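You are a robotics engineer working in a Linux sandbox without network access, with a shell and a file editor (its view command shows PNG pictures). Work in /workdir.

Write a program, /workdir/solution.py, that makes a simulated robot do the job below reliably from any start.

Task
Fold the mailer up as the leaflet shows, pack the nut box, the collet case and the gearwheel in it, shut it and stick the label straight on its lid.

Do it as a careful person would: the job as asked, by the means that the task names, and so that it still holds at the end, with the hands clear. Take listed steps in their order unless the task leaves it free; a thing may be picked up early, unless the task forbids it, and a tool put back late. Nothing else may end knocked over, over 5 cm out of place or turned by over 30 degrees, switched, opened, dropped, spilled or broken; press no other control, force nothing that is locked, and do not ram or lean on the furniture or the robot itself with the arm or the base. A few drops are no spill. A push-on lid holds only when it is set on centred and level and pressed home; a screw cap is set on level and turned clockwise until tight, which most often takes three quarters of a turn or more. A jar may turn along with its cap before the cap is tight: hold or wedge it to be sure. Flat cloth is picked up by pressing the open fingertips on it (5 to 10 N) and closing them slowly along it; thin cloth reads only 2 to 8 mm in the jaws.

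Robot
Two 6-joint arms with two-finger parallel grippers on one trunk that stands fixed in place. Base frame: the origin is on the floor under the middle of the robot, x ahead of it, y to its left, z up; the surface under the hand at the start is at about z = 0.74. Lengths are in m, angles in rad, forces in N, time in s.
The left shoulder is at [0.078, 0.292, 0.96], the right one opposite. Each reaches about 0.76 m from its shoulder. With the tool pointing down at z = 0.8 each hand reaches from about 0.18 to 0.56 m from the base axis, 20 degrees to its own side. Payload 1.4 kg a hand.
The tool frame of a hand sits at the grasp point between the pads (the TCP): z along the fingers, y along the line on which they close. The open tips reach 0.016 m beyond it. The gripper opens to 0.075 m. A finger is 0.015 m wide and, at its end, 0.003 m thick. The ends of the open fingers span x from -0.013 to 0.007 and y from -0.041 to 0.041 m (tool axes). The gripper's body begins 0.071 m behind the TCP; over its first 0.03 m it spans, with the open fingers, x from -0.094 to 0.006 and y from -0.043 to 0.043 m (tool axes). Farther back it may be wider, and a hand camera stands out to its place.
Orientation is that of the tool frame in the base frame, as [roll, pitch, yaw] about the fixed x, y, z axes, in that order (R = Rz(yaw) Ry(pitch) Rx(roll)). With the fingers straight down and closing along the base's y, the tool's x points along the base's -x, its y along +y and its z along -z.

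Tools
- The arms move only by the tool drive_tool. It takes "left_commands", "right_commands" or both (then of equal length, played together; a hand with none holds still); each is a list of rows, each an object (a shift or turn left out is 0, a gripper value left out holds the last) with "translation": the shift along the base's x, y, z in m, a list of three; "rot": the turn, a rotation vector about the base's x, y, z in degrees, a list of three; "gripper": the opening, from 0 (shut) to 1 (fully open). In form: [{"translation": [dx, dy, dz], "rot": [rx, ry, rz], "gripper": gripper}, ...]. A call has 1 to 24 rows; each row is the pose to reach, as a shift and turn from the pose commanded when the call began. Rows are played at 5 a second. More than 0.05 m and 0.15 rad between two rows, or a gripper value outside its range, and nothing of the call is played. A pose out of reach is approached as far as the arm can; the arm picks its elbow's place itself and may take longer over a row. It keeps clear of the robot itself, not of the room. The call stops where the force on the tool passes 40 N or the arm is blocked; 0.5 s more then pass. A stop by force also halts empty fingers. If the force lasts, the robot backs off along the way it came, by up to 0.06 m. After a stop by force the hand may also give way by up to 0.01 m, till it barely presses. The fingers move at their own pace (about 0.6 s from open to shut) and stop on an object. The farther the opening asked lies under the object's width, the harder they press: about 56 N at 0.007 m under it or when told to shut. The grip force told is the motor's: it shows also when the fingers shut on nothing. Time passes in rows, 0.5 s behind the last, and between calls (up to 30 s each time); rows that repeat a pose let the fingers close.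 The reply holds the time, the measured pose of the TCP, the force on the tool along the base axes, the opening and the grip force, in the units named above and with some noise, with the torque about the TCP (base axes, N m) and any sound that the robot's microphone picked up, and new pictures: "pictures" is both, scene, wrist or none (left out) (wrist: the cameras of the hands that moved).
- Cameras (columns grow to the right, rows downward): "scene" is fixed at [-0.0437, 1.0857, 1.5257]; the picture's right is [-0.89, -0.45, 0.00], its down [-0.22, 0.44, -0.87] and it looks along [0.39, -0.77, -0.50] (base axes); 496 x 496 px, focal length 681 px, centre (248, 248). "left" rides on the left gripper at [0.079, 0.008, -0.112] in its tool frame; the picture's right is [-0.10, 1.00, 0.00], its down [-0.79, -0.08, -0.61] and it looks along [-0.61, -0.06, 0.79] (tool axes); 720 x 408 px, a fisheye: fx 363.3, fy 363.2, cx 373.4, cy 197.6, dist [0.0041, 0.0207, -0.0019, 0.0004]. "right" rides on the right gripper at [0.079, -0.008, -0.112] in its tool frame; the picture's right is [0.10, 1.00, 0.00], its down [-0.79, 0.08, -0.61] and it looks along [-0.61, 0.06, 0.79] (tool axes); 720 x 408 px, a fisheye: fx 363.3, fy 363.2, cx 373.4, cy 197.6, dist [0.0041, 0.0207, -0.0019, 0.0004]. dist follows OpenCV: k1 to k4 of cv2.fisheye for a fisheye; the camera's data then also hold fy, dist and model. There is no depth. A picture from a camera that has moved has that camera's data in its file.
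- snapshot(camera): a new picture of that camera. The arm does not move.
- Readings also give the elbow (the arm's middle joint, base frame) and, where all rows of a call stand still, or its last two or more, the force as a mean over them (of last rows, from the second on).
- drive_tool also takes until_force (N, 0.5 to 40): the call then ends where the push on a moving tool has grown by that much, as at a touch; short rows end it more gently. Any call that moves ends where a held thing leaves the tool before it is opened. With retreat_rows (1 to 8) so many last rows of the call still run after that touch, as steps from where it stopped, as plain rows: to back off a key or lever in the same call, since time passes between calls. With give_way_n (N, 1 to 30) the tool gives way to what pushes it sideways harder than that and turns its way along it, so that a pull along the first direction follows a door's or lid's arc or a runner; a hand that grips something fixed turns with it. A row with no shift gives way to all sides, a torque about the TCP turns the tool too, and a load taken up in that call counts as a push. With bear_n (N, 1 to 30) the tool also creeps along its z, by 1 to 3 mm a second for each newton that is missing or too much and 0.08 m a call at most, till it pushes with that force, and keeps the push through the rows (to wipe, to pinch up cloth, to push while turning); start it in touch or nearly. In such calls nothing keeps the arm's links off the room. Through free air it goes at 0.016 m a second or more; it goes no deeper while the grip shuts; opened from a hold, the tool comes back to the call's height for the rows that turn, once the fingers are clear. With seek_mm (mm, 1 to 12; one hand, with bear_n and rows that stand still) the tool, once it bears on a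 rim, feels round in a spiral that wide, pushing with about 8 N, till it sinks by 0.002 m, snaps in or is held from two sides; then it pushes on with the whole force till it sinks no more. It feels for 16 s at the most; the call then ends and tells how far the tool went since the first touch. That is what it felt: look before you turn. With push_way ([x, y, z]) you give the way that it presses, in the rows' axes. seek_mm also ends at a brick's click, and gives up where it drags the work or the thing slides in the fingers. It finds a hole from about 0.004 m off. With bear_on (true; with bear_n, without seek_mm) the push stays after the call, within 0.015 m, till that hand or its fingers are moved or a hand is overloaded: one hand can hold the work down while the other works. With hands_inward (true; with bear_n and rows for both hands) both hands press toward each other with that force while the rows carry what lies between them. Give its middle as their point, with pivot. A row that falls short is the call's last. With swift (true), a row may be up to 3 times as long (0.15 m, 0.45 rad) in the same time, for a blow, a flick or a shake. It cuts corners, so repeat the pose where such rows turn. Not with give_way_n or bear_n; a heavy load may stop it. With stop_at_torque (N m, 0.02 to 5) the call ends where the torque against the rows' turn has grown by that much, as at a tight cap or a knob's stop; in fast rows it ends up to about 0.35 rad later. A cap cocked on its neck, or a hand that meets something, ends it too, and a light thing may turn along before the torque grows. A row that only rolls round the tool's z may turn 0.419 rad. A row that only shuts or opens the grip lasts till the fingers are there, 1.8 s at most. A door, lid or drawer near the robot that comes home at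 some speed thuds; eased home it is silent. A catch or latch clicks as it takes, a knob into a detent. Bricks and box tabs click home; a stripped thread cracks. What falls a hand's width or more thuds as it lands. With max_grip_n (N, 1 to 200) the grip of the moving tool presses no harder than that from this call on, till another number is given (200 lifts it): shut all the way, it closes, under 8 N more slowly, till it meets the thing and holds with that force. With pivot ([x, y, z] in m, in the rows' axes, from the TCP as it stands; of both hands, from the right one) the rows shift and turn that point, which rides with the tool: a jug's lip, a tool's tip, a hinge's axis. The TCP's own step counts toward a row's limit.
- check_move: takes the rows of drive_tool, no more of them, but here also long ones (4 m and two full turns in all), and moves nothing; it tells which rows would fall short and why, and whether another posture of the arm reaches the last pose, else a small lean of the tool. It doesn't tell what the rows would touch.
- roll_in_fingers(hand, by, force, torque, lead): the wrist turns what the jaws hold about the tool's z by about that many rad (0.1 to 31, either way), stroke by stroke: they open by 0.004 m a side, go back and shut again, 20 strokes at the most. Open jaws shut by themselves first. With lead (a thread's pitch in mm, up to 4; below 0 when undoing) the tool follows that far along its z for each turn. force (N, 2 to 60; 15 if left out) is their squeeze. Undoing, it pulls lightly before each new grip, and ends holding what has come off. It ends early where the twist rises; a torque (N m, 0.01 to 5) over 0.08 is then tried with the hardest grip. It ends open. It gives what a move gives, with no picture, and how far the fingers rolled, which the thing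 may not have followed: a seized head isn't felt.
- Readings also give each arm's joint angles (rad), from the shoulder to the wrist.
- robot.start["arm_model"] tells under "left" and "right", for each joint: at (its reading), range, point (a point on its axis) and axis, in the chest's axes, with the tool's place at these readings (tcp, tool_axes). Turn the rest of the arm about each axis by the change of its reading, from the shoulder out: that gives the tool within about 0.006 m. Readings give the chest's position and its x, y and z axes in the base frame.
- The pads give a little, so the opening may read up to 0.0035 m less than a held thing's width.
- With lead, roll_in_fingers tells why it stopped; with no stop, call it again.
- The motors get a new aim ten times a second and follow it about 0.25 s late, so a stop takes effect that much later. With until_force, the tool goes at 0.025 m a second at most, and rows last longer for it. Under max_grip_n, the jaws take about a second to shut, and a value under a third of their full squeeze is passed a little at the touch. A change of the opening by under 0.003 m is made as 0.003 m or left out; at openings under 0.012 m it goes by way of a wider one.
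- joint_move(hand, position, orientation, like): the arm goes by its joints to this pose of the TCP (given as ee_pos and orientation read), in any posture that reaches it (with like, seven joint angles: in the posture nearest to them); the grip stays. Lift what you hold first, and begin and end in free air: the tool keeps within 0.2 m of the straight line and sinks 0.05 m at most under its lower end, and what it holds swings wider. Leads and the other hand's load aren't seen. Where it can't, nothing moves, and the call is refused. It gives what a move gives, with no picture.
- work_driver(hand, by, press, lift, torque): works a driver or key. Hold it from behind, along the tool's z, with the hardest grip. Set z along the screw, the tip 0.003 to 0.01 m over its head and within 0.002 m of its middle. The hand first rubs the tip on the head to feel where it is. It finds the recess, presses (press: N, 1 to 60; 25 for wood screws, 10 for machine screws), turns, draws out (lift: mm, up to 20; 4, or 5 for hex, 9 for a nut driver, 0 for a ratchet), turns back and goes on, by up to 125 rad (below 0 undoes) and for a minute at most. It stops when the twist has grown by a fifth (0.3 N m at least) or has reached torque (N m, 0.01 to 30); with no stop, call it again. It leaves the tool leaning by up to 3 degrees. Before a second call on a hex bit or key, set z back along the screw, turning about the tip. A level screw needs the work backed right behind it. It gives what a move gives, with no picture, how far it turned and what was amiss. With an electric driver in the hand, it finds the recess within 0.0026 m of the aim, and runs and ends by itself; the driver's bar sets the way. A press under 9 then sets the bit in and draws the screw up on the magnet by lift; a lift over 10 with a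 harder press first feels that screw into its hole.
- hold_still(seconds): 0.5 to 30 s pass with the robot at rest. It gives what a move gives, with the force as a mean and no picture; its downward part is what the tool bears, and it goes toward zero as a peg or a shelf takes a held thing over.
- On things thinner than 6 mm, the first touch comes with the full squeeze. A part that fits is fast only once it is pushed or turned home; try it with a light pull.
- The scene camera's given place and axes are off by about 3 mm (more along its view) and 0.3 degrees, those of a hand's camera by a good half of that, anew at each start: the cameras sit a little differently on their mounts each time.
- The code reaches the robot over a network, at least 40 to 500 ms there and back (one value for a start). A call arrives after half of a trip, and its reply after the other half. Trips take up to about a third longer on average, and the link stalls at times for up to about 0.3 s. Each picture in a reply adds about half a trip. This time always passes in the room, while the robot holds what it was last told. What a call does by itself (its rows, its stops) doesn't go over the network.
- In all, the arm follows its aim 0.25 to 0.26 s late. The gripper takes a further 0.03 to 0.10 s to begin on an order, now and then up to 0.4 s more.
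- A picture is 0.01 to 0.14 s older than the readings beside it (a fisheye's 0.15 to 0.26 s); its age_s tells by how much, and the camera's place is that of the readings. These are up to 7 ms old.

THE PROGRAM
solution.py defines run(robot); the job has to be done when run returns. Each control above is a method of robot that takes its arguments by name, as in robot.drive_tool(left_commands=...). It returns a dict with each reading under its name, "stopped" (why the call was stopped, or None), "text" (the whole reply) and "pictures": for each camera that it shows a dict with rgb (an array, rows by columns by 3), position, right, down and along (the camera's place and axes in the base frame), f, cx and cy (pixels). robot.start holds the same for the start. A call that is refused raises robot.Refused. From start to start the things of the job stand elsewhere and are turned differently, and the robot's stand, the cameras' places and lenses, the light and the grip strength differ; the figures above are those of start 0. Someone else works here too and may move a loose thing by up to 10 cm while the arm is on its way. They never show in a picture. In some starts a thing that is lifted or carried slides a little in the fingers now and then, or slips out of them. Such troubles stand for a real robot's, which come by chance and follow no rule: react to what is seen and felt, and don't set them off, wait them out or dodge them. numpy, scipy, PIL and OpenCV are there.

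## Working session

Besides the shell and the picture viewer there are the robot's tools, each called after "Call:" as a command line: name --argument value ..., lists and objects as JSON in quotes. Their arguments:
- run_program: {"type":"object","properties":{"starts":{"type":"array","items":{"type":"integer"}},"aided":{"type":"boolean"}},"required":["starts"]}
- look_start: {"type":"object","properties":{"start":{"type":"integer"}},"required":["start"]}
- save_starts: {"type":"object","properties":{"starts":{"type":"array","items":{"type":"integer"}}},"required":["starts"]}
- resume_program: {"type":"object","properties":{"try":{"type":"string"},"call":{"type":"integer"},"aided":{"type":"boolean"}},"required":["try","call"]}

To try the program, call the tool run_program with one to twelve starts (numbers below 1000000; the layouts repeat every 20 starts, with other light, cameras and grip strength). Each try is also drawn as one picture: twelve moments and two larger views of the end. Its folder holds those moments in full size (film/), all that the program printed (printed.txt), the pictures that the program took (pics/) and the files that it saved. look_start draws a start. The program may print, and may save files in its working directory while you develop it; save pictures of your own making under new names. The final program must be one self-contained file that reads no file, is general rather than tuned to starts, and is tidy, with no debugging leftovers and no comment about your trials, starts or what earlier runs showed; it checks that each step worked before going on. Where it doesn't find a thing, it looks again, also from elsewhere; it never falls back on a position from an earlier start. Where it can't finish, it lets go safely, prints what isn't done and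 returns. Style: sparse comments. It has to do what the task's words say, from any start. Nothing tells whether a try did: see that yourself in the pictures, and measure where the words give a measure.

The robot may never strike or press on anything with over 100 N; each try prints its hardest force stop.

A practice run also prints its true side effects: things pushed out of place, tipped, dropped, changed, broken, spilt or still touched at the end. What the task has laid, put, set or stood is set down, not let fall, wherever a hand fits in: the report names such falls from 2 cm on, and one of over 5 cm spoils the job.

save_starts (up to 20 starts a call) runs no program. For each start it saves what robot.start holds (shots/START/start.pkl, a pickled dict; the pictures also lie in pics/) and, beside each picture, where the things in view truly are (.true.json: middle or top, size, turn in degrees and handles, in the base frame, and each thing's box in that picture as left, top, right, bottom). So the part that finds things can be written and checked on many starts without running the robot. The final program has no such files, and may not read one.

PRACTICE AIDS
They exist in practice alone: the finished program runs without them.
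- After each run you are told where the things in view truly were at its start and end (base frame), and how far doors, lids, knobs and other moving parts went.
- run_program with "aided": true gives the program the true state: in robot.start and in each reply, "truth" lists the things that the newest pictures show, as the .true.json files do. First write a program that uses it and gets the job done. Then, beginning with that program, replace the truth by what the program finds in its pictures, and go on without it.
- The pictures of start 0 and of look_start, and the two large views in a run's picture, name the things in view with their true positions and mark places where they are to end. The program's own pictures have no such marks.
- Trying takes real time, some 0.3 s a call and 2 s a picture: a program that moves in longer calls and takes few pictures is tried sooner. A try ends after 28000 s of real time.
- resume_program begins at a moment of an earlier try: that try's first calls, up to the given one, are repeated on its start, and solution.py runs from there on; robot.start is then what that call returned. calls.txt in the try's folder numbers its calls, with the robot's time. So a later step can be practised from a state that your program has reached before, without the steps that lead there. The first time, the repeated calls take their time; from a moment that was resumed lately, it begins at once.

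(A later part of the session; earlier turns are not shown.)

Call:
run_program --starts '[140,141,142,143,144,145,146,147,148,149,150,151]'

```text
start 140: the program ran to its end; ended at 1812 s after 689 calls; force stops 0; side effects: none; picture: runs/140_start140/film.png
truly, at the start (base frame, m): mailer middle [0.42, -0.067, 0.741], turned -92.0 degrees; nut box middle [0.378, 0.254, 0.748], turned 179.0 degrees; mailer inside top [0.424, -0.067, 0.743], turned -92.0 degrees; collet case middle [0.407, 0.375, 0.748], turned -47.0 degrees; gearwheel middle [0.479, 0.252, 0.748], turned -157.0 degrees; label middle [0.61, -0.28, 0.806], turned -90.0 degrees; motor module middle [0.29, -0.581, 0.766], turned -90.0 degrees; red gear guard middle [0.39, -0.584, 0.765], turned -90.0 degrees; headstock middle [0.32, -0.675, 0.776], turned -90.0 degrees; mailer left front ear middle [0.342, 0.039, 0.741], turned to -0.0 degrees (shut 90.0, open 0.0); mailer left inner wall middle [0.427, 0.12, 0.741], turned to -0.0 degrees (shut 90.0, open 0.0); mailer right inner wall middle [0.413, -0.253, 0.741], turned to -0.0 degrees (shut 90.0, open 0.0); mailer left wall top middle [0.426, 0.085, 0.741], turned to -0.0 degrees (shut 90.0, open 0.0); mailer left outer wall middle [0.425, 0.049, 0.741], turned to -0.0 degrees (shut 90.0, open 0.0); mailer right wall top middle [0.415, -0.218, 0.741], turned to -0.0 degrees (shut 90.0, open 0.0); mailer right front ear middle [0.334, -0.166, 0.741], turned to -0.0 degrees (shut 90.0, open 0.0)
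truly, at the end (base frame, m): label middle [0.393, -0.038, 0.806], turned -88.0 degrees; mailer left wall top middle [0.39, 0.038, 0.807], turned to 89.8 degrees (shut 90.0, open 0.0); mailer right wall top middle [0.395, -0.123, 0.807], turned to 89.5 degrees (shut 90.0, open 0.0); mailer left outer wall middle [0.39, 0.041, 0.774], turned to 89.6 degrees (shut 90.0, open 0.0); mailer right outer wall middle [0.395, -0.126, 0.774], turned to 89.6 degrees (shut 90.0, open 0.0); mailer left inner wall middle [0.39, 0.034, 0.775], turned to 89.6 degrees (shut 90.0, open 0.0); mailer left lid wing middle [0.392, 0.028, 0.78], turned to 93.4 degrees (shut 90.0, open 0.0); mailer right lid wing middle [0.396, -0.114, 0.78], turned to 91.2 degrees (shut 90.0, open 0.0); mailer right inner wall middle [0.395, -0.119, 0.775], turned to 89.8 degrees (shut 90.0, open 0.0); mailer lid middle [0.393, -0.043, 0.804], turned to 91.5 degrees (shut 90.0, open 0.0); mailer front wall middle [0.341, -0.044, 0.774], turned to 89.2 degrees (shut 90.0, open 0.0); mailer tuck flap middle [0.344, -0.044, 0.773], turned to 88.1 degrees (shut 90.0, open 0.0); red gear guard middle [0.39, -0.584, 0.765], turned -90.0 degrees; motor module middle [0.29, -0.581, 0.766], turned -90.0 degrees; leaflet middle [0.632, 0.309, 0.873], turned -88.0 degrees; mailer back wall middle [0.443, -0.041, 0.774], turned to 91.2 degrees (shut 90.0, open 0.0)
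truly, parts that move: mailer left front ear turns from 90 (shut) to 0 (open) degrees: -0 at the start, -17.8 to 140.1 on the way, 89.4 at the end; mailer left inner wall turns from 90 (shut) to 0 (open) degrees: -0 at the start, -0 to 154.7 on the way, 89.6 at the end; mailer right inner wall turns from 90 (shut) to 0 (open) degrees: -0 at the start, -0 to 154.2 on the way, 89.8 at the end; mailer left wall top turns from 90 (shut) to 0 (open) degrees: -0 at the start, -0.7 to 90.8 on the way, 89.8 at the end; mailer left outer wall turns from 90 (shut) to 0 (open) degrees: -0 at the start, -0 to 90.4 on the way, 89.6 at the end; mailer right wall top turns from 90 (shut) to 0 (open) degrees: -0 at the start, -0 to 91.5 on the way, 89.5 at the end; mailer right front ear turns from 90 (shut) to 0 (open) degrees: -0 at the start, -17.9 to 135 on the way, 89.4 at the end; mailer right outer wall turns from 90 (shut) to 0 (open) degrees: -0 at the start, -0 to 90.4 on the way, 89.6 at the end
The mailer is folded, packed, shut and labelled.

start 141: the program ran to its end; ended at 2097 s after 776 calls; force stops 0; side effects: none; picture: runs/140_start141/film.png
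truly, at the start (base frame, m): mailer middle [0.35, -0.121, 0.741], turned -98.0 degrees; nut box middle [0.367, 0.202, 0.748], turned -23.0 degrees; mailer inside top [0.354, -0.122, 0.743], turned -98.0 degrees; collet case middle [0.317, 0.357, 0.748], turned 49.0 degrees; gearwheel middle [0.278, 0.154, 0.748], turned -135.0 degrees; label middle [0.51, -0.33, 0.806], turned -90.0 degrees; mailer front wall middle [0.267, -0.11, 0.741], turned to 0.0 degrees (shut 90.0, open 0.0); mailer right front ear middle [0.254, -0.211, 0.741], turned to -0.0 degrees (shut 90.0, open 0.0); mailer right outer wall middle [0.334, -0.236, 0.741], turned to -0.0 degrees (shut 90.0, open 0.0); mailer left inner wall middle [0.376, 0.064, 0.741], turned to -0.0 degrees (shut 90.0, open 0.0); mailer right wall top middle [0.329, -0.272, 0.741], turned to -0.0 degrees (shut 90.0, open 0.0); mailer left wall top middle [0.371, 0.029, 0.741], turned to -0.0 degrees (shut 90.0, open 0.0); mailer back wall middle [0.434, -0.133, 0.741], turned to -0.0 degrees (shut 90.0, open 0.0); mailer right back ear middle [0.418, -0.234, 0.741], turned to 0.0 degrees (shut 90.0, open 0.0); mailer left front ear middle [0.283, -0.008, 0.741], turned to -0.0 degrees (shut 90.0, open 0.0); mailer left outer wall middle [0.366, -0.006, 0.741], turned to -0.0 degrees (shut 90.0, open 0.0)
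truly, at the end (base frame, m): label middle [0.391, -0.126, 0.806], turned -88.0 degrees; mailer left wall top middle [0.39, -0.049, 0.807], turned to 89.5 degrees (shut 90.0, open 0.0); mailer right wall top middle [0.395, -0.209, 0.807], turned to 88.9 degrees (shut 90.0, open 0.0); mailer left outer wall middle [0.39, -0.045, 0.774], turned to 89.6 degrees (shut 90.0, open 0.0); mailer right outer wall middle [0.395, -0.212, 0.774], turned to 89.6 degrees (shut 90.0, open 0.0); mailer left lid wing middle [0.392, -0.057, 0.78], turned to 91.3 degrees (shut 90.0, open 0.0); mailer left inner wall middle [0.39, -0.052, 0.775], turned to 89.9 degrees (shut 90.0, open 0.0); mailer right lid wing middle [0.396, -0.201, 0.78], turned to 89.6 degrees (shut 90.0, open 0.0); mailer right inner wall middle [0.395, -0.205, 0.775], turned to 90.4 degrees (shut 90.0, open 0.0); red gear guard middle [0.29, -0.635, 0.765], turned -90.0 degrees; mailer lid middle [0.393, -0.129, 0.804], turned to 91.5 degrees (shut 90.0, open 0.0); leaflet middle [0.588, 0.257, 0.873], turned -92.0 degrees; mailer front wall middle [0.34, -0.13, 0.774], turned to 89.2 degrees (shut 90.0, open 0.0); mailer tuck flap middle [0.343, -0.13, 0.773], turned to 88.1 degrees (shut 90.0, open 0.0); motor module middle [0.19, -0.631, 0.766], turned -90.0 degrees; mailer back wall middle [0.443, -0.127, 0.774], turned to 91.2 degrees (shut 90.0, open 0.0)
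truly, parts that move: mailer front wall turns from 90 (shut) to 0 (open) degrees: 0 at the start, 0 to 128.9 on the way, 89.2 at the end; mailer right front ear turns from 90 (shut) to 0 (open) degrees: -0 at the start, -0 to 134.8 on the way, 89.4 at the end; mailer right outer wall turns from 90 (shut) to 0 (open) degrees: -0 at the start, -0.6 to 90.4 on the way, 89.6 at the end; mailer left inner wall turns from 90 (shut) to 0 (open) degrees: -0 at the start, -0 to 154.5 on the way, 89.9 at the end; mailer right wall top turns from 90 (shut) to 0 (open) degrees: -0 at the start, -0 to 91.8 on the way, 88.9 at the end; mailer left wall top turns from 90 (shut) to 0 (open) degrees: -0 at the start, -0.1 to 90.5 on the way, 89.5 at the end; mailer back wall turns from 90 (shut) to 0 (open) degrees: -0 at the start, -0 to 142.5 on the way, 91.2 at the end; mailer right back ear turns from 90 (shut) to 0 (open) degrees: 0 at the start, -13.1 to 143.6 on the way, 89.5 at the end
The mailer is folded, packed, shut and labelled.

start 142: the program ran to its end; ended at 2393 s after 881 calls; force stops 1, the hardest at 40 N; side effects: none; picture: runs/140_start142/film.png
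truly, at the start (base frame, m): mailer middle [0.296, -0.203, 0.741], turned -60.0 degrees; nut box middle [0.288, 0.187, 0.748], turned -130.0 degrees; mailer inside top [0.299, -0.201, 0.743], turned -60.0 degrees; collet case middle [0.292, 0.31, 0.748], turned -179.0 degrees; gearwheel middle [0.255, 0.098, 0.748], turned 174.0 degrees; label middle [0.46, -0.38, 0.806], turned -90.0 degrees; mailer back wall middle [0.368, -0.161, 0.741], turned to -0.0 degrees (shut 90.0, open 0.0); mailer right back ear middle [0.418, -0.25, 0.741], turned to 0.0 degrees (shut 90.0, open 0.0); mailer right outer wall middle [0.354, -0.303, 0.741], turned to -0.0 degrees (shut 90.0, open 0.0); mailer front wall middle [0.223, -0.245, 0.741], turned to 0.0 degrees (shut 90.0, open 0.0); mailer right wall top middle [0.372, -0.334, 0.741], turned to -0.0 degrees (shut 90.0, open 0.0); mailer right front ear middle [0.276, -0.333, 0.741], turned to -0.0 degrees (shut 90.0, open 0.0); mailer lid middle [0.439, -0.119, 0.741], turned to -0.0 degrees (shut 90.0, open 0.0); mailer left back ear middle [0.315, -0.073, 0.741], turned to 0.0 degrees (shut 90.0, open 0.0); mailer left outer wall middle [0.237, -0.103, 0.741], turned to -0.0 degrees (shut 90.0, open 0.0); mailer right lid wing middle [0.487, -0.202, 0.741], turned to 0.0 degrees (shut 90.0, open 0.0)
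truly, at the end (base frame, m): mailer middle [0.397, -0.216, 0.741], turned -89.0 degrees; label middle [0.399, -0.214, 0.806], turned -87.0 degrees; mailer left wall top middle [0.395, -0.136, 0.807], turned to 87.9 degrees (shut 90.0, open 0.0); mailer right wall top middle [0.399, -0.297, 0.807], turned to 89.0 degrees (shut 90.0, open 0.0); mailer left front ear middle [0.365, -0.137, 0.773], turned to 89.4 degrees (shut 90.0, open 0.0); mailer left outer wall middle [0.394, -0.133, 0.774], turned to 89.6 degrees (shut 90.0, open 0.0); mailer right outer wall middle [0.399, -0.3, 0.774], turned to 89.6 degrees (shut 90.0, open 0.0); red gear guard middle [0.24, -0.685, 0.765], turned -90.0 degrees; mailer left inner wall middle [0.395, -0.14, 0.775], turned to 91.5 degrees (shut 90.0, open 0.0); mailer right lid wing middle [0.4, -0.289, 0.78], turned to 89.1 degrees (shut 90.0, open 0.0); mailer left lid wing middle [0.397, -0.146, 0.78], turned to 93.6 degrees (shut 90.0, open 0.0); mailer right inner wall middle [0.399, -0.293, 0.775], turned to 90.4 degrees (shut 90.0, open 0.0); leaflet middle [0.513, 0.216, 0.873], turned -87.0 degrees; mailer lid middle [0.397, -0.216, 0.804], turned to 91.5 degrees (shut 90.0, open 0.0); spindle gear middle [0.35, -0.743, 0.767], turned 0.0 degrees; mailer front wall middle [0.345, -0.218, 0.774], turned to 89.2 degrees (shut 90.0, open 0.0)
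truly, parts that move: mailer back wall turns from 90 (shut) to 0 (open) degrees: -0 at the start, -0 to 143.1 on the way, 91.2 at the end; mailer right back ear turns from 90 (shut) to 0 (open) degrees: 0 at the start, -0.6 to 141.5 on the way, 89.5 at the end; mailer right outer wall turns from 90 (shut) to 0 (open) degrees: -0 at the start, -0 to 90.4 on the way, 89.6 at the end; mailer front wall turns from 90 (shut) to 0 (open) degrees: 0 at the start, 0 to 141.8 on the way, 89.2 at the end; mailer right wall top turns from 90 (shut) to 0 (open) degrees: -0 at the start, -0 to 91.4 on the way, 89 at the end; mailer right front ear turns from 90 (shut) to 0 (open) degrees: -0 at the start, -14.9 to 132.6 on the way, 89.4 at the end; mailer lid turns from 90 (shut) to 0 (open) degrees: -0 at the start, -3.2 to 91.5 on the way, 91.5 at the end; mailer left back ear turns from 90 (shut) to 0 (open) degrees: 0 at the start, -14.4 to 145.8 on the way, 89.5 at the end
The mailer is folded, packed, shut and labelled.

start 143: the program ran to its end; ended at 1970 s after 702 calls; force stops 0; side effects: none; picture: runs/140_start143/film.png
truly, at the start (base frame, m): mailer middle [0.411, -0.057, 0.741], turned -88.0 degrees; nut box middle [0.427, 0.218, 0.748], turned 173.0 degrees; mailer inside top [0.415, -0.056, 0.743], turned -88.0 degrees; collet case middle [0.338, 0.32, 0.748], turned -30.0 degrees; gearwheel middle [0.333, 0.399, 0.748], turned -42.0 degrees; label middle [0.51, -0.28, 0.806], turned -90.0 degrees; red gear guard middle [0.29, -0.584, 0.765], turned -90.0 degrees; mailer left inner wall middle [0.405, 0.13, 0.741], turned to -0.0 degrees (shut 90.0, open 0.0); motor module middle [0.19, -0.581, 0.766], turned -90.0 degrees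; mailer left wall top middle [0.406, 0.095, 0.741], turned to -0.0 degrees (shut 90.0, open 0.0); mailer left front ear middle [0.325, 0.044, 0.741], turned to -0.0 degrees (shut 90.0, open 0.0); leaflet middle [0.585, 0.304, 0.873], turned -89.0 degrees; mailer left outer wall middle [0.407, 0.059, 0.741], turned to -0.0 degrees (shut 90.0, open 0.0); spindle gear middle [0.4, -0.643, 0.767], turned 0.0 degrees; mailer right inner wall middle [0.416, -0.243, 0.741], turned to -0.0 degrees (shut 90.0, open 0.0); headstock middle [0.22, -0.675, 0.776], turned -90.0 degrees
truly, at the end (base frame, m): label middle [0.384, -0.064, 0.806], turned -92.0 degrees; mailer left wall top middle [0.387, 0.012, 0.807], turned to 87.1 degrees (shut 90.0, open 0.0); mailer right wall top middle [0.382, -0.148, 0.807], turned to 90.0 degrees (shut 90.0, open 0.0); mailer left outer wall middle [0.387, 0.015, 0.774], turned to 89.6 degrees (shut 90.0, open 0.0); mailer right outer wall middle [0.381, -0.152, 0.774], turned to 89.6 degrees (shut 90.0, open 0.0); mailer left inner wall middle [0.387, 0.008, 0.775], turned to 92.2 degrees (shut 90.0, open 0.0); mailer left lid wing middle [0.389, 0.003, 0.78], turned to 91.3 degrees (shut 90.0, open 0.0); mailer right lid wing middle [0.383, -0.14, 0.78], turned to 89.1 degrees (shut 90.0, open 0.0); mailer right inner wall middle [0.382, -0.144, 0.775], turned to 89.4 degrees (shut 90.0, open 0.0); red gear guard middle [0.29, -0.584, 0.765], turned -90.0 degrees; leaflet middle [0.585, 0.304, 0.873], turned -89.0 degrees; mailer lid middle [0.385, -0.068, 0.804], turned to 91.5 degrees (shut 90.0, open 0.0); mailer front wall middle [0.332, -0.066, 0.774], turned to 89.2 degrees (shut 90.0, open 0.0); mailer tuck flap middle [0.335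, -0.066, 0.773], turned to 88.1 degrees (shut 90.0, open 0.0); motor module middle [0.19, -0.581, 0.766], turned -90.0 degrees; mailer back wall middle [0.435, -0.07, 0.774], turned to 91.2 degrees (shut 90.0, open 0.0)
truly, parts that move: mailer left inner wall turns from 90 (shut) to 0 (open) degrees: -0 at the start, -0 to 154.4 on the way, 92.2 at the end; mailer left wall top turns from 90 (shut) to 0 (open) degrees: -0 at the start, -0.1 to 88 on the way, 87.1 at the end; mailer left front ear turns from 90 (shut) to 0 (open) degrees: -0 at the start, -14.8 to 142 on the way, 89.4 at the end; mailer left outer wall turns from 90 (shut) to 0 (open) degrees: -0 at the start, -0 to 90.4 on the way, 89.6 at the end; mailer right inner wall turns from 90 (shut) to 0 (open) degrees: -0 at the start, -0 to 154.2 on the way, 89.4 at the end; mailer right front ear turns from 90 (shut) to 0 (open) degrees: -0 at the start, -15.8 to 138.2 on the way, 89.4 at the end; mailer right wall top turns from 90 (shut) to 0 (open) degrees: -0 at the start, -0 to 91.7 on the way, 90 at the end; mailer right outer wall turns from 90 (shut) to 0 (open) degrees: -0 at the start, -0 to 90.4 on the way, 89.6 at the end
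The mailer is folded, packed, shut and labelled.

start 144: the program ran to its end; ended at 2106 s after 726 calls; force stops 0; side effects: none; picture: runs/140_start144/film.png
truly, at the start (base frame, m): mailer middle [0.375, -0.136, 0.741], turned -94.0 degrees; nut box middle [0.405, 0.198, 0.748], turned -26.0 degrees; mailer inside top [0.379, -0.136, 0.743], turned -94.0 degrees; collet case middle [0.358, 0.394, 0.748], turned -111.0 degrees; gearwheel middle [0.28, 0.049, 0.748], turned -99.0 degrees; label middle [0.51, -0.33, 0.806], turned -90.0 degrees; mailer front wall middle [0.291, -0.129, 0.741], turned to 0.0 degrees (shut 90.0, open 0.0); mailer left front ear middle [0.3, -0.027, 0.741], turned to -0.0 degrees (shut 90.0, open 0.0); mailer right front ear middle [0.285, -0.232, 0.741], turned to -0.0 degrees (shut 90.0, open 0.0); mailer left outer wall middle [0.383, -0.02, 0.741], turned to -0.0 degrees (shut 90.0, open 0.0); mailer right outer wall middle [0.366, -0.251, 0.741], turned to -0.0 degrees (shut 90.0, open 0.0); mailer left wall top middle [0.386, 0.016, 0.741], turned to -0.0 degrees (shut 90.0, open 0.0); mailer back wall middle [0.459, -0.142, 0.741], turned to -0.0 degrees (shut 90.0, open 0.0); mailer left inner wall middle [0.389, 0.051, 0.741], turned to -0.0 degrees (shut 90.0, open 0.0); mailer right wall top middle [0.363, -0.287, 0.741], turned to -0.0 degrees (shut 90.0, open 0.0); mailer left back ear middle [0.465, -0.04, 0.741], turned to 0.0 degrees (shut 90.0, open 0.0)
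truly, at the end (base frame, m): label middle [0.391, -0.131, 0.806], turned -90.0 degrees; mailer right wall top middle [0.394, -0.214, 0.807], turned to 89.3 degrees (shut 90.0, open 0.0); mailer left wall top middle [0.395, -0.053, 0.807], turned to 89.8 degrees (shut 90.0, open 0.0); mailer right outer wall middle [0.394, -0.217, 0.774], turned to 89.6 degrees (shut 90.0, open 0.0); mailer left outer wall middle [0.395, -0.05, 0.774], turned to 89.6 degrees (shut 90.0, open 0.0); mailer right lid wing middle [0.396, -0.206, 0.78], turned to 89.1 degrees (shut 90.0, open 0.0); mailer right inner wall middle [0.394, -0.21, 0.775], turned to 90.1 degrees (shut 90.0, open 0.0); mailer left inner wall middle [0.395, -0.057, 0.775], turned to 89.6 degrees (shut 90.0, open 0.0); red gear guard middle [0.29, -0.634, 0.765], turned -90.0 degrees; leaflet middle [0.584, 0.262, 0.873], turned -91.0 degrees; mailer lid middle [0.395, -0.133, 0.804], turned to 91.5 degrees (shut 90.0, open 0.0); mailer front wall middle [0.343, -0.133, 0.774], turned to 89.2 degrees (shut 90.0, open 0.0); mailer tuck flap middle [0.346, -0.133, 0.773], turned to 88.1 degrees (shut 90.0, open 0.0); motor module middle [0.19, -0.631, 0.766], turned -90.0 degrees; mailer back wall middle [0.445, -0.134, 0.774], turned to 91.2 degrees (shut 90.0, open 0.0); spindle gear middle [0.4, -0.693, 0.767], turned 0.0 degrees
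truly, parts that move: mailer front wall turns from 90 (shut) to 0 (open) degrees: 0 at the start, 0 to 138.1 on the way, 89.2 at the end; mailer left front ear turns from 90 (shut) to 0 (open) degrees: -0 at the start, -6.5 to 141 on the way, 89.4 at the end; mailer right front ear turns from 90 (shut) to 0 (open) degrees: -0 at the start, -7 to 134.8 on the way, 89.4 at the end; mailer left outer wall turns from 90 (shut) to 0 (open) degrees: -0 at the start, -0 to 90.4 on the way, 89.6 at the end; mailer right outer wall turns from 90 (shut) to 0 (open) degrees: -0 at the start, -0.1 to 90.4 on the way, 89.6 at the end; mailer left wall top turns from 90 (shut) to 0 (open) degrees: -0 at the start, -0.1 to 90.8 on the way, 89.8 at the end; mailer back wall turns from 90 (shut) to 0 (open) degrees: -0 at the start, -0 to 145.4 on the way, 91.2 at the end; mailer left inner wall turns from 90 (shut) to 0 (open) degrees: -0 at the start, -0 to 154.4 on the way, 89.6 at the end
The mailer is folded, packed, shut and labelled.

start 145: the program ran to its end; ended at 2028 s after 732 calls; force stops 0; side effects: none; picture: runs/140_start145/film.png
truly, at the start (base frame, m): mailer middle [0.337, 0.044, 0.741], turned -88.0 degrees; nut box middle [0.216, 0.332, 0.748], turned 170.0 degrees; mailer inside top [0.341, 0.044, 0.743], turned -88.0 degrees; collet case middle [0.333, 0.468, 0.748], turned 109.0 degrees; gearwheel middle [0.373, 0.391, 0.748], turned 47.0 degrees; label middle [0.46, -0.18, 0.806], turned -90.0 degrees; mailer front wall middle [0.253, 0.041, 0.741], turned to 0.0 degrees (shut 90.0, open 0.0); mailer right front ear middle [0.257, -0.061, 0.741], turned to -0.0 degrees (shut 90.0, open 0.0); mailer right outer wall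 middle [0.34, -0.072, 0.741], turned to -0.0 degrees (shut 90.0, open 0.0); mailer right wall top middle [0.341, -0.108, 0.741], turned to -0.0 degrees (shut 90.0, open 0.0); mailer left front ear middle [0.252, 0.144, 0.741], turned to -0.0 degrees (shut 90.0, open 0.0); mailer back wall middle [0.421, 0.046, 0.741], turned to -0.0 degrees (shut 90.0, open 0.0); mailer right inner wall middle [0.342, -0.143, 0.741], turned to -0.0 degrees (shut 90.0, open 0.0); mailer right back ear middle [0.422, -0.057, 0.741], turned to 0.0 degrees (shut 90.0, open 0.0); mailer left outer wall middle [0.334, 0.159, 0.741], turned to -0.0 degrees (shut 90.0, open 0.0); leaflet middle [0.534, 0.405, 0.873], turned -90.0 degrees
truly, at the end (base frame, m): label middle [0.375, -0.011, 0.806], turned -89.0 degrees; mailer left wall top middle [0.375, 0.066, 0.807], turned to 89.7 degrees (shut 90.0, open 0.0); mailer right wall top middle [0.377, -0.094, 0.807], turned to 86.7 degrees (shut 90.0, open 0.0); red gear guard middle [0.24, -0.485, 0.765], turned -90.0 degrees; mailer left outer wall middle [0.375, 0.07, 0.774], turned to 89.6 degrees (shut 90.0, open 0.0); mailer right outer wall middle [0.377, -0.097, 0.774], turned to 89.6 degrees (shut 90.0, open 0.0); mailer left lid wing middle [0.377, 0.057, 0.78], turned to 92.2 degrees (shut 90.0, open 0.0); mailer left inner wall middle [0.375, 0.062, 0.775], turned to 89.6 degrees (shut 90.0, open 0.0); mailer right inner wall middle [0.377, -0.09, 0.775], turned to 92.6 degrees (shut 90.0, open 0.0); mailer right lid wing middle [0.379, -0.085, 0.78], turned to 91.4 degrees (shut 90.0, open 0.0); leaflet middle [0.534, 0.405, 0.873], turned -90.0 degrees; mailer lid middle [0.377, -0.014, 0.804], turned to 91.5 degrees (shut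 90.0, open 0.0); motor module middle [0.14, -0.481, 0.766], turned -90.0 degrees; spindle gear middle [0.35, -0.543, 0.767], turned 0.0 degrees; mailer front wall middle [0.324, -0.015, 0.774], turned to 89.2 degrees (shut 90.0, open 0.0); mailer tuck flap middle [0.327, -0.014, 0.773], turned to 88.1 degrees (shut 90.0, open 0.0)
truly, parts that move: mailer front wall turns from 90 (shut) to 0 (open) degrees: 0 at the start, 0 to 139 on the way, 89.2 at the end; mailer right front ear turns from 90 (shut) to 0 (open) degrees: -0 at the start, -8.8 to 135.7 on the way, 89.4 at the end; mailer right outer wall turns from 90 (shut) to 0 (open) degrees: -0 at the start, -0 to 90.4 on the way, 89.6 at the end; mailer right wall top turns from 90 (shut) to 0 (open) degrees: -0 at the start, -0 to 89.9 on the way, 86.7 at the end; mailer left front ear turns from 90 (shut) to 0 (open) degrees: -0 at the start, -8.4 to 144.3 on the way, 89.4 at the end; mailer back wall turns from 90 (shut) to 0 (open) degrees: -0 at the start, -0 to 145.5 on the way, 91.2 at the end; mailer right inner wall turns from 90 (shut) to 0 (open) degrees: -0 at the start, -0 to 154.1 on the way, 92.6 at the end; mailer right back ear turns from 90 (shut) to 0 (open) degrees: 0 at the start, -20.9 to 144.5 on the way, 89.5 at the end
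The mailer is folded, packed, shut and labelled.

start 146: the program ran to its end; ended at 1863 s after 711 calls; force stops 0; side effects: none; picture: runs/140_start146/film.png
truly, at the start (base frame, m): mailer middle [0.452, -0.025, 0.741], turned -99.0 degrees; nut box middle [0.472, 0.337, 0.748], turned 110.0 degrees; mailer inside top [0.456, -0.025, 0.743], turned -99.0 degrees; collet case middle [0.377, 0.195, 0.748], turned -77.0 degrees; gearwheel middle [0.388, 0.279, 0.748], turned 157.0 degrees; label middle [0.61, -0.28, 0.806], turned -90.0 degrees; mailer right front ear middle [0.355, -0.114, 0.741], turned to -0.0 degrees (shut 90.0, open 0.0); mailer front wall middle [0.369, -0.012, 0.741], turned to 0.0 degrees (shut 90.0, open 0.0); mailer right outer wall middle [0.434, -0.139, 0.741], turned to -0.0 degrees (shut 90.0, open 0.0); mailer right wall top middle [0.429, -0.175, 0.741], turned to -0.0 degrees (shut 90.0, open 0.0); mailer right inner wall middle [0.423, -0.209, 0.741], turned to -0.0 degrees (shut 90.0, open 0.0); mailer right back ear middle [0.518, -0.139, 0.741], turned to 0.0 degrees (shut 90.0, open 0.0); mailer left front ear middle [0.386, 0.089, 0.741], turned to -0.0 degrees (shut 90.0, open 0.0); mailer back wall middle [0.535, -0.038, 0.741], turned to -0.0 degrees (shut 90.0, open 0.0); mailer left outer wall middle [0.47, 0.09, 0.741], turned to -0.0 degrees (shut 90.0, open 0.0); mailer left wall top middle [0.475, 0.125, 0.741], turned to -0.0 degrees (shut 90.0, open 0.0)
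truly, at the end (base frame, m): label middle [0.395, -0.044, 0.806], turned -86.0 degrees; mailer right wall top middle [0.395, -0.127, 0.807], turned to 87.4 degrees (shut 90.0, open 0.0); mailer left wall top middle [0.389, 0.033, 0.807], turned to 89.6 degrees (shut 90.0, open 0.0); mailer right outer wall middle [0.396, -0.13, 0.774], turned to 89.6 degrees (shut 90.0, open 0.0); mailer left outer wall middle [0.389, 0.037, 0.774], turned to 89.6 degrees (shut 90.0, open 0.0); mailer right lid wing middle [0.397, -0.119, 0.78], turned to 90.5 degrees (shut 90.0, open 0.0); mailer right inner wall middle [0.395, -0.123, 0.775], turned to 91.9 degrees (shut 90.0, open 0.0); mailer left lid wing middle [0.391, 0.025, 0.78], turned to 91.0 degrees (shut 90.0, open 0.0); mailer left inner wall middle [0.389, 0.029, 0.775], turned to 89.8 degrees (shut 90.0, open 0.0); mailer lid middle [0.393, -0.047, 0.804], turned to 91.5 degrees (shut 90.0, open 0.0); mailer front wall middle [0.34, -0.049, 0.774], turned to 89.2 degrees (shut 90.0, open 0.0); mailer tuck flap middle [0.343, -0.049, 0.773], turned to 88.1 degrees (shut 90.0, open 0.0); red gear guard middle [0.39, -0.585, 0.765], turned -90.0 degrees; motor module middle [0.29, -0.581, 0.766], turned -90.0 degrees; mailer back wall middle [0.443, -0.045, 0.774], turned to 91.2 degrees (shut 90.0, open 0.0); leaflet middle [0.666, 0.301, 0.873], turned -89.0 degrees
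truly, parts that move: mailer right front ear turns from 90 (shut) to 0 (open) degrees: -0 at the start, -17.7 to 134.4 on the way, 89.4 at the end; mailer front wall turns from 90 (shut) to 0 (open) degrees: 0 at the start, -0.1 to 142.8 on the way, 89.2 at the end; mailer right outer wall turns from 90 (shut) to 0 (open) degrees: -0 at the start, -0 to 90.4 on the way, 89.6 at the end; mailer right wall top turns from 90 (shut) to 0 (open) degrees: -0 at the start, -0 to 89.4 on the way, 87.4 at the end; mailer right inner wall turns from 90 (shut) to 0 (open) degrees: -0 at the start, -0 to 154.3 on the way, 91.9 at the end; mailer right back ear turns from 90 (shut) to 0 (open) degrees: 0 at the start, -0.5 to 142.1 on the way, 89.4 at the end; mailer left front ear turns from 90 (shut) to 0 (open) degrees: -0 at the start, -17.6 to 143.6 on the way, 89.4 at the end; mailer back wall turns from 90 (shut) to 0 (open) degrees: -0 at the start, -0 to 141.5 on the way, 91.2 at the end
The mailer is folded, packed, shut and labelled.

start 147: the program ran to its end; ended at 2052 s after 748 calls; force stops 0; side effects: none; picture: runs/140_start147/film.png
truly, at the start (base frame, m): mailer middle [0.36, -0.035, 0.741], turned -87.0 degrees; nut box middle [0.326, 0.28, 0.748], turned -58.0 degrees; mailer inside top [0.364, -0.035, 0.743], turned -87.0 degrees; collet case middle [0.344, 0.466, 0.748], turned -45.0 degrees; gearwheel middle [0.241, 0.193, 0.748], turned -93.0 degrees; label middle [0.46, -0.23, 0.806], turned -90.0 degrees; mailer front wall middle [0.276, -0.04, 0.741], turned to 0.0 degrees (shut 90.0, open 0.0); mailer left inner wall middle [0.35, 0.151, 0.741], turned to -0.0 degrees (shut 90.0, open 0.0); mailer left front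 ear middle [0.272, 0.063, 0.741], turned to -0.0 degrees (shut 90.0, open 0.0); mailer left wall top middle [0.352, 0.116, 0.741], turned to -0.0 degrees (shut 90.0, open 0.0); mailer right front ear middle [0.283, -0.142, 0.741], turned to -0.0 degrees (shut 90.0, open 0.0); mailer left outer wall middle [0.354, 0.08, 0.741], turned to -0.0 degrees (shut 90.0, open 0.0); mailer right outer wall middle [0.366, -0.151, 0.741], turned to -0.0 degrees (shut 90.0, open 0.0); leaflet middle [0.534, 0.355, 0.873], turned -90.0 degrees; mailer back wall middle [0.444, -0.031, 0.741], turned to -0.0 degrees (shut 90.0, open 0.0); mailer left back ear middle [0.437, 0.071, 0.741], turned to 0.0 degrees (shut 90.0, open 0.0)
truly, at the end (base frame, m): label middle [0.384, -0.065, 0.806], turned -89.0 degrees; mailer right wall top middle [0.386, -0.148, 0.807], turned to 89.1 degrees (shut 90.0, open 0.0); mailer left wall top middle [0.383, 0.013, 0.807], turned to 89.5 degrees (shut 90.0, open 0.0); mailer right outer wall middle [0.387, -0.151, 0.774], turned to 89.6 degrees (shut 90.0, open 0.0); red gear guard middle [0.24, -0.534, 0.765], turned -90.0 degrees; mailer left outer wall middle [0.383, 0.016, 0.774], turned to 89.6 degrees (shut 90.0, open 0.0); mailer right lid wing middle [0.388, -0.139, 0.78], turned to 90.1 degrees (shut 90.0, open 0.0); mailer right inner wall middle [0.386, -0.144, 0.775], turned to 90.3 degrees (shut 90.0, open 0.0); mailer left inner wall middle [0.384, 0.009, 0.775], turned to 89.8 degrees (shut 90.0, open 0.0); mailer left lid wing middle [0.385, 0.003, 0.78], turned to 94.8 degrees (shut 90.0, open 0.0); leaflet middle [0.534, 0.355, 0.873], turned -90.0 degrees; mailer lid middle [0.385, -0.067, 0.804], turned to 91.5 degrees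 (shut 90.0, open 0.0); spindle gear middle [0.35, -0.593, 0.767], turned 0.0 degrees; mailer front wall middle [0.333, -0.068, 0.774], turned to 89.2 degrees (shut 90.0, open 0.0); motor module middle [0.14, -0.531, 0.766], turned -90.0 degrees; mailer tuck flap middle [0.336, -0.068, 0.773], turned to 88.1 degrees (shut 90.0, open 0.0)
truly, parts that move: mailer front wall turns from 90 (shut) to 0 (open) degrees: 0 at the start, 0 to 140.8 on the way, 89.2 at the end; mailer left inner wall turns from 90 (shut) to 0 (open) degrees: -0 at the start, -0 to 154.6 on the way, 89.8 at the end; mailer left front ear turns from 90 (shut) to 0 (open) degrees: -0 at the start, -12.2 to 140.5 on the way, 89.4 at the end; mailer left wall top turns from 90 (shut) to 0 (open) degrees: -0 at the start, -1.2 to 90.5 on the way, 89.5 at the end; mailer right front ear turns from 90 (shut) to 0 (open) degrees: -0 at the start, -12.7 to 133.8 on the way, 89.4 at the end; mailer left outer wall turns from 90 (shut) to 0 (open) degrees: -0 at the start, -0 to 90.4 on the way, 89.6 at the end; mailer right outer wall turns from 90 (shut) to 0 (open) degrees: -0 at the start, -0 to 90.4 on the way, 89.6 at the end; mailer back wall turns from 90 (shut) to 0 (open) degrees: -0 at the start, -0 to 145 on the way, 91.2 at the end
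The mailer is folded, packed, shut and labelled.

start 148: the program ran to its end; ended at 2090 s after 775 calls; force stops 1, the hardest at 42 N; side effects: none; picture: runs/140_start148/film.png
truly, at the start (base frame, m): mailer middle [0.376, -0.141, 0.741], turned -81.0 degrees; nut box middle [0.44, 0.167, 0.748], turned -107.0 degrees; mailer inside top [0.38, -0.14, 0.743], turned -81.0 degrees; collet case middle [0.338, 0.378, 0.748], turned -127.0 degrees; gearwheel middle [0.311, 0.197, 0.748], turned -37.0 degrees; label middle [0.51, -0.33, 0.806], turned -90.0 degrees; mailer left front ear middle [0.278, -0.053, 0.741], turned to -0.0 degrees (shut 90.0, open 0.0); mailer front wall middle [0.293, -0.154, 0.741], turned to 0.0 degrees (shut 90.0, open 0.0); mailer left outer wall middle [0.357, -0.026, 0.741], turned to -0.0 degrees (shut 90.0, open 0.0); mailer left inner wall middle [0.346, 0.043, 0.741], turned to -0.0 degrees (shut 90.0, open 0.0); mailer left wall top middle [0.352, 0.009, 0.741], turned to -0.0 degrees (shut 90.0, open 0.0); mailer left back ear middle [0.441, -0.027, 0.741], turned to 0.0 degrees (shut 90.0, open 0.0); mailer back wall middle [0.459, -0.128, 0.741], turned to -0.0 degrees (shut 90.0, open 0.0); mailer right front ear middle [0.31, -0.255, 0.741], turned to -0.0 degrees (shut 90.0, open 0.0); mailer right outer wall middle [0.394, -0.255, 0.741], turned to -0.0 degrees (shut 90.0, open 0.0); mailer right back ear middle [0.473, -0.229, 0.741], turned to 0.0 degrees (shut 90.0, open 0.0)
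truly, at the end (base frame, m): label middle [0.378, -0.119, 0.806], turned -90.0 degrees; mailer left wall top middle [0.383, -0.039, 0.807], turned to 89.6 degrees (shut 90.0, open 0.0); mailer right wall top middle [0.377, -0.199, 0.807], turned to 89.7 degrees (shut 90.0, open 0.0); mailer left outer wall middle [0.383, -0.036, 0.774], turned to 89.6 degrees (shut 90.0, open 0.0); mailer right outer wall middle [0.377, -0.203, 0.774], turned to 89.6 degrees (shut 90.0, open 0.0); mailer right lid wing middle [0.379, -0.192, 0.78], turned to 89.1 degrees (shut 90.0, open 0.0); mailer left inner wall middle [0.383, -0.043, 0.775], turned to 89.8 degrees (shut 90.0, open 0.0); mailer right inner wall middle [0.377, -0.196, 0.775], turned to 89.7 degrees (shut 90.0, open 0.0); red gear guard middle [0.29, -0.635, 0.765], turned -90.0 degrees; leaflet middle [0.584, 0.255, 0.873], turned -90.0 degrees; mailer lid middle [0.38, -0.119, 0.804], turned to 91.5 degrees (shut 90.0, open 0.0); mailer front wall middle [0.328, -0.117, 0.774], turned to 89.2 degrees (shut 90.0, open 0.0); mailer tuck flap middle [0.331, -0.117, 0.773], turned to 88.1 degrees (shut 90.0, open 0.0); motor module middle [0.19, -0.631, 0.766], turned -90.0 degrees; mailer back wall middle [0.431, -0.121, 0.774], turned to 91.2 degrees (shut 90.0, open 0.0); spindle gear middle [0.4, -0.693, 0.767], turned 0.0 degrees
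truly, parts that move: mailer left front ear turns from 90 (shut) to 0 (open) degrees: -0 at the start, -12.2 to 137.6 on the way, 89.4 at the end; mailer front wall turns from 90 (shut) to 0 (open) degrees: 0 at the start, 0 to 140.8 on the way, 89.2 at the end; mailer left outer wall turns from 90 (shut) to 0 (open) degrees: -0 at the start, -0.1 to 90.4 on the way, 89.6 at the end; mailer left inner wall turns from 90 (shut) to 0 (open) degrees: -0 at the start, -0 to 154.4 on the way, 89.8 at the end; mailer left wall top turns from 90 (shut) to 0 (open) degrees: -0 at the start, -0.1 to 90.6 on the way, 89.6 at the end; mailer left back ear turns from 90 (shut) to 0 (open) degrees: 0 at the start, -22.1 to 154.2 on the way, 89.5 at the end; mailer back wall turns from 90 (shut) to 0 (open) degrees: -0 at the start, -0 to 145.9 on the way, 91.2 at the end; mailer right front ear turns from 90 (shut) to 0 (open) degrees: -0 at the start, -13.1 to 134.9 on the way, 89.4 at the end
The mailer is folded, packed, shut and labelled.

start 149: the program ran to its end; ended at 1991 s after 703 calls; force stops 0; side effects: none; picture: runs/140_start149/film.png
truly, at the start (base frame, m): mailer middle [0.38, -0.086, 0.741], turned -84.0 degrees; nut box middle [0.446, 0.284, 0.748], turned 22.0 degrees; mailer inside top [0.384, -0.085, 0.743], turned -84.0 degrees; collet case middle [0.367, 0.377, 0.748], turned -94.0 degrees; gearwheel middle [0.304, 0.219, 0.748], turned -131.0 degrees; label middle [0.56, -0.28, 0.806], turned -90.0 degrees; mailer front wall middle [0.296, -0.095, 0.741], turned to 0.0 degrees (shut 90.0, open 0.0); mailer left front ear middle [0.287, 0.007, 0.741], turned to -0.0 degrees (shut 90.0, open 0.0); mailer right front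 ear middle [0.308, -0.197, 0.741], turned to -0.0 degrees (shut 90.0, open 0.0); mailer left outer wall middle [0.367, 0.03, 0.741], turned to -0.0 degrees (shut 90.0, open 0.0); mailer left inner wall middle [0.36, 0.1, 0.741], turned to -0.0 degrees (shut 90.0, open 0.0); mailer left wall top middle [0.364, 0.065, 0.741], turned to -0.0 degrees (shut 90.0, open 0.0); mailer right outer wall middle [0.392, -0.201, 0.741], turned to -0.0 degrees (shut 90.0, open 0.0); mailer back wall middle [0.463, -0.077, 0.741], turned to -0.0 degrees (shut 90.0, open 0.0); mailer left back ear middle [0.451, 0.025, 0.741], turned to 0.0 degrees (shut 90.0, open 0.0); mailer right wall top middle [0.396, -0.237, 0.741], turned to -0.0 degrees (shut 90.0, open 0.0)
truly, at the end (base frame, m): label middle [0.389, -0.063, 0.806], turned -89.0 degrees; mailer right wall top middle [0.389, -0.146, 0.807], turned to 89.8 degrees (shut 90.0, open 0.0); mailer left wall top middle [0.385, 0.015, 0.807], turned to 89.9 degrees (shut 90.0, open 0.0); mailer right outer wall middle [0.389, -0.149, 0.774], turned to 89.6 degrees (shut 90.0, open 0.0); mailer left outer wall middle [0.385, 0.018, 0.774], turned to 89.6 degrees (shut 90.0, open 0.0); mailer right inner wall middle [0.389, -0.142, 0.775], turned to 89.5 degrees (shut 90.0, open 0.0); mailer right lid wing middle [0.39, -0.136, 0.78], turned to 92.4 degrees (shut 90.0, open 0.0); mailer left lid wing middle [0.387, 0.006, 0.78], turned to 91.3 degrees (shut 90.0, open 0.0); mailer left inner wall middle [0.385, 0.011, 0.775], turned to 89.5 degrees (shut 90.0, open 0.0); red gear guard middle [0.34, -0.584, 0.765], turned -90.0 degrees; mailer lid middle [0.387, -0.065, 0.804], turned to 91.5 degrees (shut 90.0, open 0.0); motor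 module middle [0.24, -0.581, 0.766], turned -90.0 degrees; mailer front wall middle [0.335, -0.067, 0.774], turned to 89.2 degrees (shut 90.0, open 0.0); mailer tuck flap middle [0.338, -0.067, 0.773], turned to 88.1 degrees (shut 90.0, open 0.0); mailer back wall middle [0.438, -0.064, 0.774], turned to 91.2 degrees (shut 90.0, open 0.0); leaflet middle [0.634, 0.293, 0.873], turned -91.0 degrees
truly, parts that move: mailer front wall turns from 90 (shut) to 0 (open) degrees: 0 at the start, -0.1 to 144.5 on the way, 89.2 at the end; mailer left front ear turns from 90 (shut) to 0 (open) degrees: -0 at the start, -22.2 to 140.4 on the way, 89.4 at the end; mailer right front ear turns from 90 (shut) to 0 (open) degrees: -0 at the start, -22.1 to 133.6 on the way, 89.4 at the end; mailer left outer wall turns from 90 (shut) to 0 (open) degrees: -0 at the start, -0 to 90.4 on the way, 89.6 at the end; mailer left inner wall turns from 90 (shut) to 0 (open) degrees: -0 at the start, -0 to 154.4 on the way, 89.5 at the end; mailer left wall top turns from 90 (shut) to 0 (open) degrees: -0 at the start, -0.1 to 90.9 on the way, 89.9 at the end; mailer right outer wall turns from 90 (shut) to 0 (open) degrees: -0 at the start, -0 to 90.4 on the way, 89.6 at the end; mailer back wall turns from 90 (shut) to 0 (open) degrees: -0 at the start, -0 to 142.3 on the way, 91.2 at the end
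The mailer is folded, packed, shut and labelled.

start 150: the program ran to its end; ended at 2174 s after 829 calls; force stops 0; side effects: none; picture: runs/140_start150/film.png
truly, at the start (base frame, m): mailer middle [0.282, 0.015, 0.741], turned -116.0 degrees; nut box middle [0.24, 0.485, 0.748], turned -72.0 degrees; mailer inside top [0.286, 0.013, 0.743], turned -116.0 degrees; collet case middle [0.284, 0.281, 0.748], turned -121.0 degrees; gearwheel middle [0.379, 0.378, 0.748], turned 174.0 degrees; label middle [0.46, -0.23, 0.806], turned -90.0 degrees; mailer right outer wall middle [0.231, -0.089, 0.741], turned to -0.0 degrees (shut 90.0, open 0.0); mailer back wall middle [0.358, -0.023, 0.741], turned to -0.0 degrees (shut 90.0, open 0.0); mailer right back ear middle [0.311, -0.114, 0.741], turned to 0.0 degrees (shut 90.0, open 0.0); mailer front wall middle [0.207, 0.052, 0.741], turned to 0.0 degrees (shut 90.0, open 0.0); mailer right wall top middle [0.215, -0.122, 0.741], turned to -0.0 degrees (shut 90.0, open 0.0); mailer right front ear middle [0.163, -0.041, 0.741], turned to -0.0 degrees (shut 90.0, open 0.0); mailer right inner wall middle [0.2, -0.153, 0.741], turned to -0.0 degrees (shut 90.0, open 0.0); mailer left inner wall middle [0.365, 0.182, 0.741], turned to -0.0 degrees (shut 90.0, open 0.0); mailer left outer wall middle [0.333, 0.119, 0.741], turned to -0.0 degrees (shut 90.0, open 0.0); mailer lid middle [0.432, -0.059, 0.741], turned to -0.0 degrees (shut 90.0, open 0.0)
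truly, at the end (base frame, m): label middle [0.393, -0.058, 0.806], turned -87.0 degrees; mailer right wall top middle [0.395, -0.142, 0.807], turned to 89.2 degrees (shut 90.0, open 0.0); mailer left wall top middle [0.388, 0.018, 0.807], turned to 89.8 degrees (shut 90.0, open 0.0); mailer right outer wall middle [0.395, -0.145, 0.774], turned to 89.6 degrees (shut 90.0, open 0.0); mailer left outer wall middle [0.388, 0.022, 0.774], turned to 89.6 degrees (shut 90.0, open 0.0); mailer right inner wall middle [0.395, -0.138, 0.775], turned to 90.2 degrees (shut 90.0, open 0.0); red gear guard middle [0.24, -0.535, 0.765], turned -90.0 degrees; mailer right lid wing middle [0.396, -0.132, 0.78], turned to 94.2 degrees (shut 90.0, open 0.0); mailer left inner wall middle [0.389, 0.014, 0.775], turned to 89.6 degrees (shut 90.0, open 0.0); mailer left lid wing middle [0.391, 0.008, 0.781], turned to 95.3 degrees (shut 90.0, open 0.0); leaflet middle [0.536, 0.361, 0.873], turned -88.0 degrees; mailer lid middle [0.392, -0.062, 0.804], turned to 91.5 degrees (shut 90.0, open 0.0); mailer front wall middle [0.34, -0.064, 0.774], turned to 89.2 degrees (shut 90.0, open 0.0); spindle gear middle [0.35, -0.593, 0.767], turned 0.0 degrees; mailer tuck flap middle [0.343, -0.064, 0.773], turned to 88.1 degrees (shut 90.0, open 0.0); motor module middle [0.14, -0.531, 0.766], turned -90.0 degrees
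truly, parts that move: mailer right outer wall turns from 90 (shut) to 0 (open) degrees: -0 at the start, -0 to 90.4 on the way, 89.6 at the end; mailer back wall turns from 90 (shut) to 0 (open) degrees: -0 at the start, -0 to 141.6 on the way, 91.2 at the end; mailer right back ear turns from 90 (shut) to 0 (open) degrees: 0 at the start, -0.5 to 149.9 on the way, 89.5 at the end; mailer front wall turns from 90 (shut) to 0 (open) degrees: 0 at the start, 0 to 143 on the way, 89.2 at the end; mailer right wall top turns from 90 (shut) to 0 (open) degrees: -0 at the start, -0 to 91.6 on the way, 89.2 at the end; mailer right front ear turns from 90 (shut) to 0 (open) degrees: -0 at the start, -18.2 to 134.3 on the way, 89.4 at the end; mailer right inner wall turns from 90 (shut) to 0 (open) degrees: -0 at the start, -0 to 154.3 on the way, 90.2 at the end; mailer left inner wall turns from 90 (shut) to 0 (open) degrees: -0 at the start, -0 to 154.4 on the way, 89.6 at the end
The mailer is folded, packed, shut and labelled.

start 151: the program ran to its end; ended at 2002 s after 697 calls; force stops 0; side effects: none; picture: runs/140_start151/film.png
truly, at the start (base frame, m): mailer middle [0.41, -0.096, 0.741], turned -97.0 degrees; nut box middle [0.317, 0.192, 0.748], turned -30.0 degrees; mailer inside top [0.414, -0.096, 0.743], turned -97.0 degrees; collet case middle [0.416, 0.358, 0.748], turned 88.0 degrees; gearwheel middle [0.32, 0.088, 0.748], turned -29.0 degrees; label middle [0.56, -0.33, 0.806], turned -90.0 degrees; mailer front wall middle [0.327, -0.086, 0.741], turned to 0.0 degrees (shut 90.0, open 0.0); mailer right front ear middle [0.316, -0.188, 0.741], turned to -0.0 degrees (shut 90.0, open 0.0); mailer right outer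 wall middle [0.397, -0.211, 0.741], turned to -0.0 degrees (shut 90.0, open 0.0); mailer left front ear middle [0.34, 0.016, 0.741], turned to -0.0 degrees (shut 90.0, open 0.0); mailer right wall top middle [0.393, -0.246, 0.741], turned to -0.0 degrees (shut 90.0, open 0.0); mailer left outer wall middle [0.424, 0.02, 0.741], turned to -0.0 degrees (shut 90.0, open 0.0); mailer back wall middle [0.494, -0.105, 0.741], turned to -0.0 degrees (shut 90.0, open 0.0); mailer right inner wall middle [0.389, -0.281, 0.741], turned to -0.0 degrees (shut 90.0, open 0.0); mailer right back ear middle [0.48, -0.207, 0.741], turned to 0.0 degrees (shut 90.0, open 0.0); mailer left wall top middle [0.428, 0.055, 0.741], turned to -0.0 degrees (shut 90.0, open 0.0)
truly, at the end (base frame, m): label middle [0.381, -0.105, 0.806], turned -89.0 degrees; mailer left wall top middle [0.379, -0.028, 0.807], turned to 88.6 degrees (shut 90.0, open 0.0); mailer right wall top middle [0.382, -0.189, 0.807], turned to 88.7 degrees (shut 90.0, open 0.0); mailer left outer wall middle [0.378, -0.025, 0.774], turned to 89.6 degrees (shut 90.0, open 0.0); mailer right outer wall middle [0.382, -0.192, 0.774], turned to 89.6 degrees (shut 90.0, open 0.0); mailer left inner wall middle [0.379, -0.032, 0.775], turned to 90.8 degrees (shut 90.0, open 0.0); mailer right lid wing middle [0.383, -0.18, 0.78], turned to 90.2 degrees (shut 90.0, open 0.0); mailer right inner wall middle [0.382, -0.185, 0.775], turned to 90.6 degrees (shut 90.0, open 0.0); red gear guard middle [0.34, -0.634, 0.765], turned -90.0 degrees; mailer lid middle [0.38, -0.108, 0.804], turned to 91.5 degrees (shut 90.0, open 0.0); mailer front wall middle [0.328, -0.109, 0.774], turned to 89.2 degrees (shut 90.0, open 0.0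); motor module middle [0.24, -0.631, 0.766], turned -90.0 degrees; mailer tuck flap middle [0.331, -0.109, 0.773], turned to 88.1 degrees (shut 90.0, open 0.0); mailer back wall middle [0.431, -0.107, 0.774], turned to 91.2 degrees (shut 90.0, open 0.0); leaflet middle [0.621, 0.254, 0.873], turned -89.0 degrees; headstock middle [0.27, -0.725, 0.776], turned -90.0 degrees
truly, parts that move: mailer front wall turns from 90 (shut) to 0 (open) degrees: 0 at the start, 0 to 143.2 on the way, 89.2 at the end; mailer right front ear turns from 90 (shut) to 0 (open) degrees: -0 at the start, -19 to 136.4 on the way, 89.4 at the end; mailer right outer wall turns from 90 (shut) to 0 (open) degrees: -0 at the start, -0 to 90.4 on the way, 89.6 at the end; mailer left front ear turns from 90 (shut) to 0 (open) degrees: -0 at the start, -18.9 to 139.3 on the way, 89.4 at the end; mailer right wall top turns from 90 (shut) to 0 (open) degrees: -0 at the start, -0 to 91.6 on the way, 88.7 at the end; mailer left outer wall turns from 90 (shut) to 0 (open) degrees: -0 at the start, -0 to 90.4 on the way, 89.6 at the end; mailer back wall turns from 90 (shut) to 0 (open) degrees: -0 at the start, -0 to 143.6 on the way, 91.2 at the end; mailer right inner wall turns from 90 (shut) to 0 (open) degrees: -0 at the start, -0 to 154.4 on the way, 90.6 at the end
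The mailer is folded, packed, shut and labelled.
```

```bash
cd /workdir/sol; export OMP_NUM_THREADS=1 OPENBLAS_NUM_THREADS=1; cat chk.py | head -30; python3 chk.py 140; cmp /workdir/solution.py old/final_b.py && echo same
```

```text
# chk.py RUN : packed box (hand camera) and end view for each try
import sys,glob,cv2,numpy as np,re
ims=[]
for d in sorted(glob.glob(f'/workdir/runs/{sys.argv[1]}_start*')):
    P=sorted(f for f in glob.glob(d+'/pics/*.png') if 'scene' not in f); s=''.join(f.split('_')[-1][0] for f in P)
    m=max(re.finditer('l+',s),key=lambda m:(len(m[0])>=9,m.end())); a=cv2.imread(P[m.end()-1])[40:340,170:570]
    b=cv2.imread([f for f in P if 'left' in f][-1-int(sys.argv[2]) if len(sys.argv)>2 else -1])[40:340,170:570]
    im=cv2.resize(np.hstack([a,b]),None,fx=.62,fy=.62,interpolation=cv2.INTER_AREA); cv2.putText(im,d.split('start')[1],(4,16),0,0.55,(0,255,255),1); ims.append(im)
while len(ims)%3: ims.append(0*ims[0])
cv2.imwrite('/workdir/v/a.png',np.vstack([np.hstack(ims[i:i+3]) for i in range(0,len(ims),3)]))
same
```

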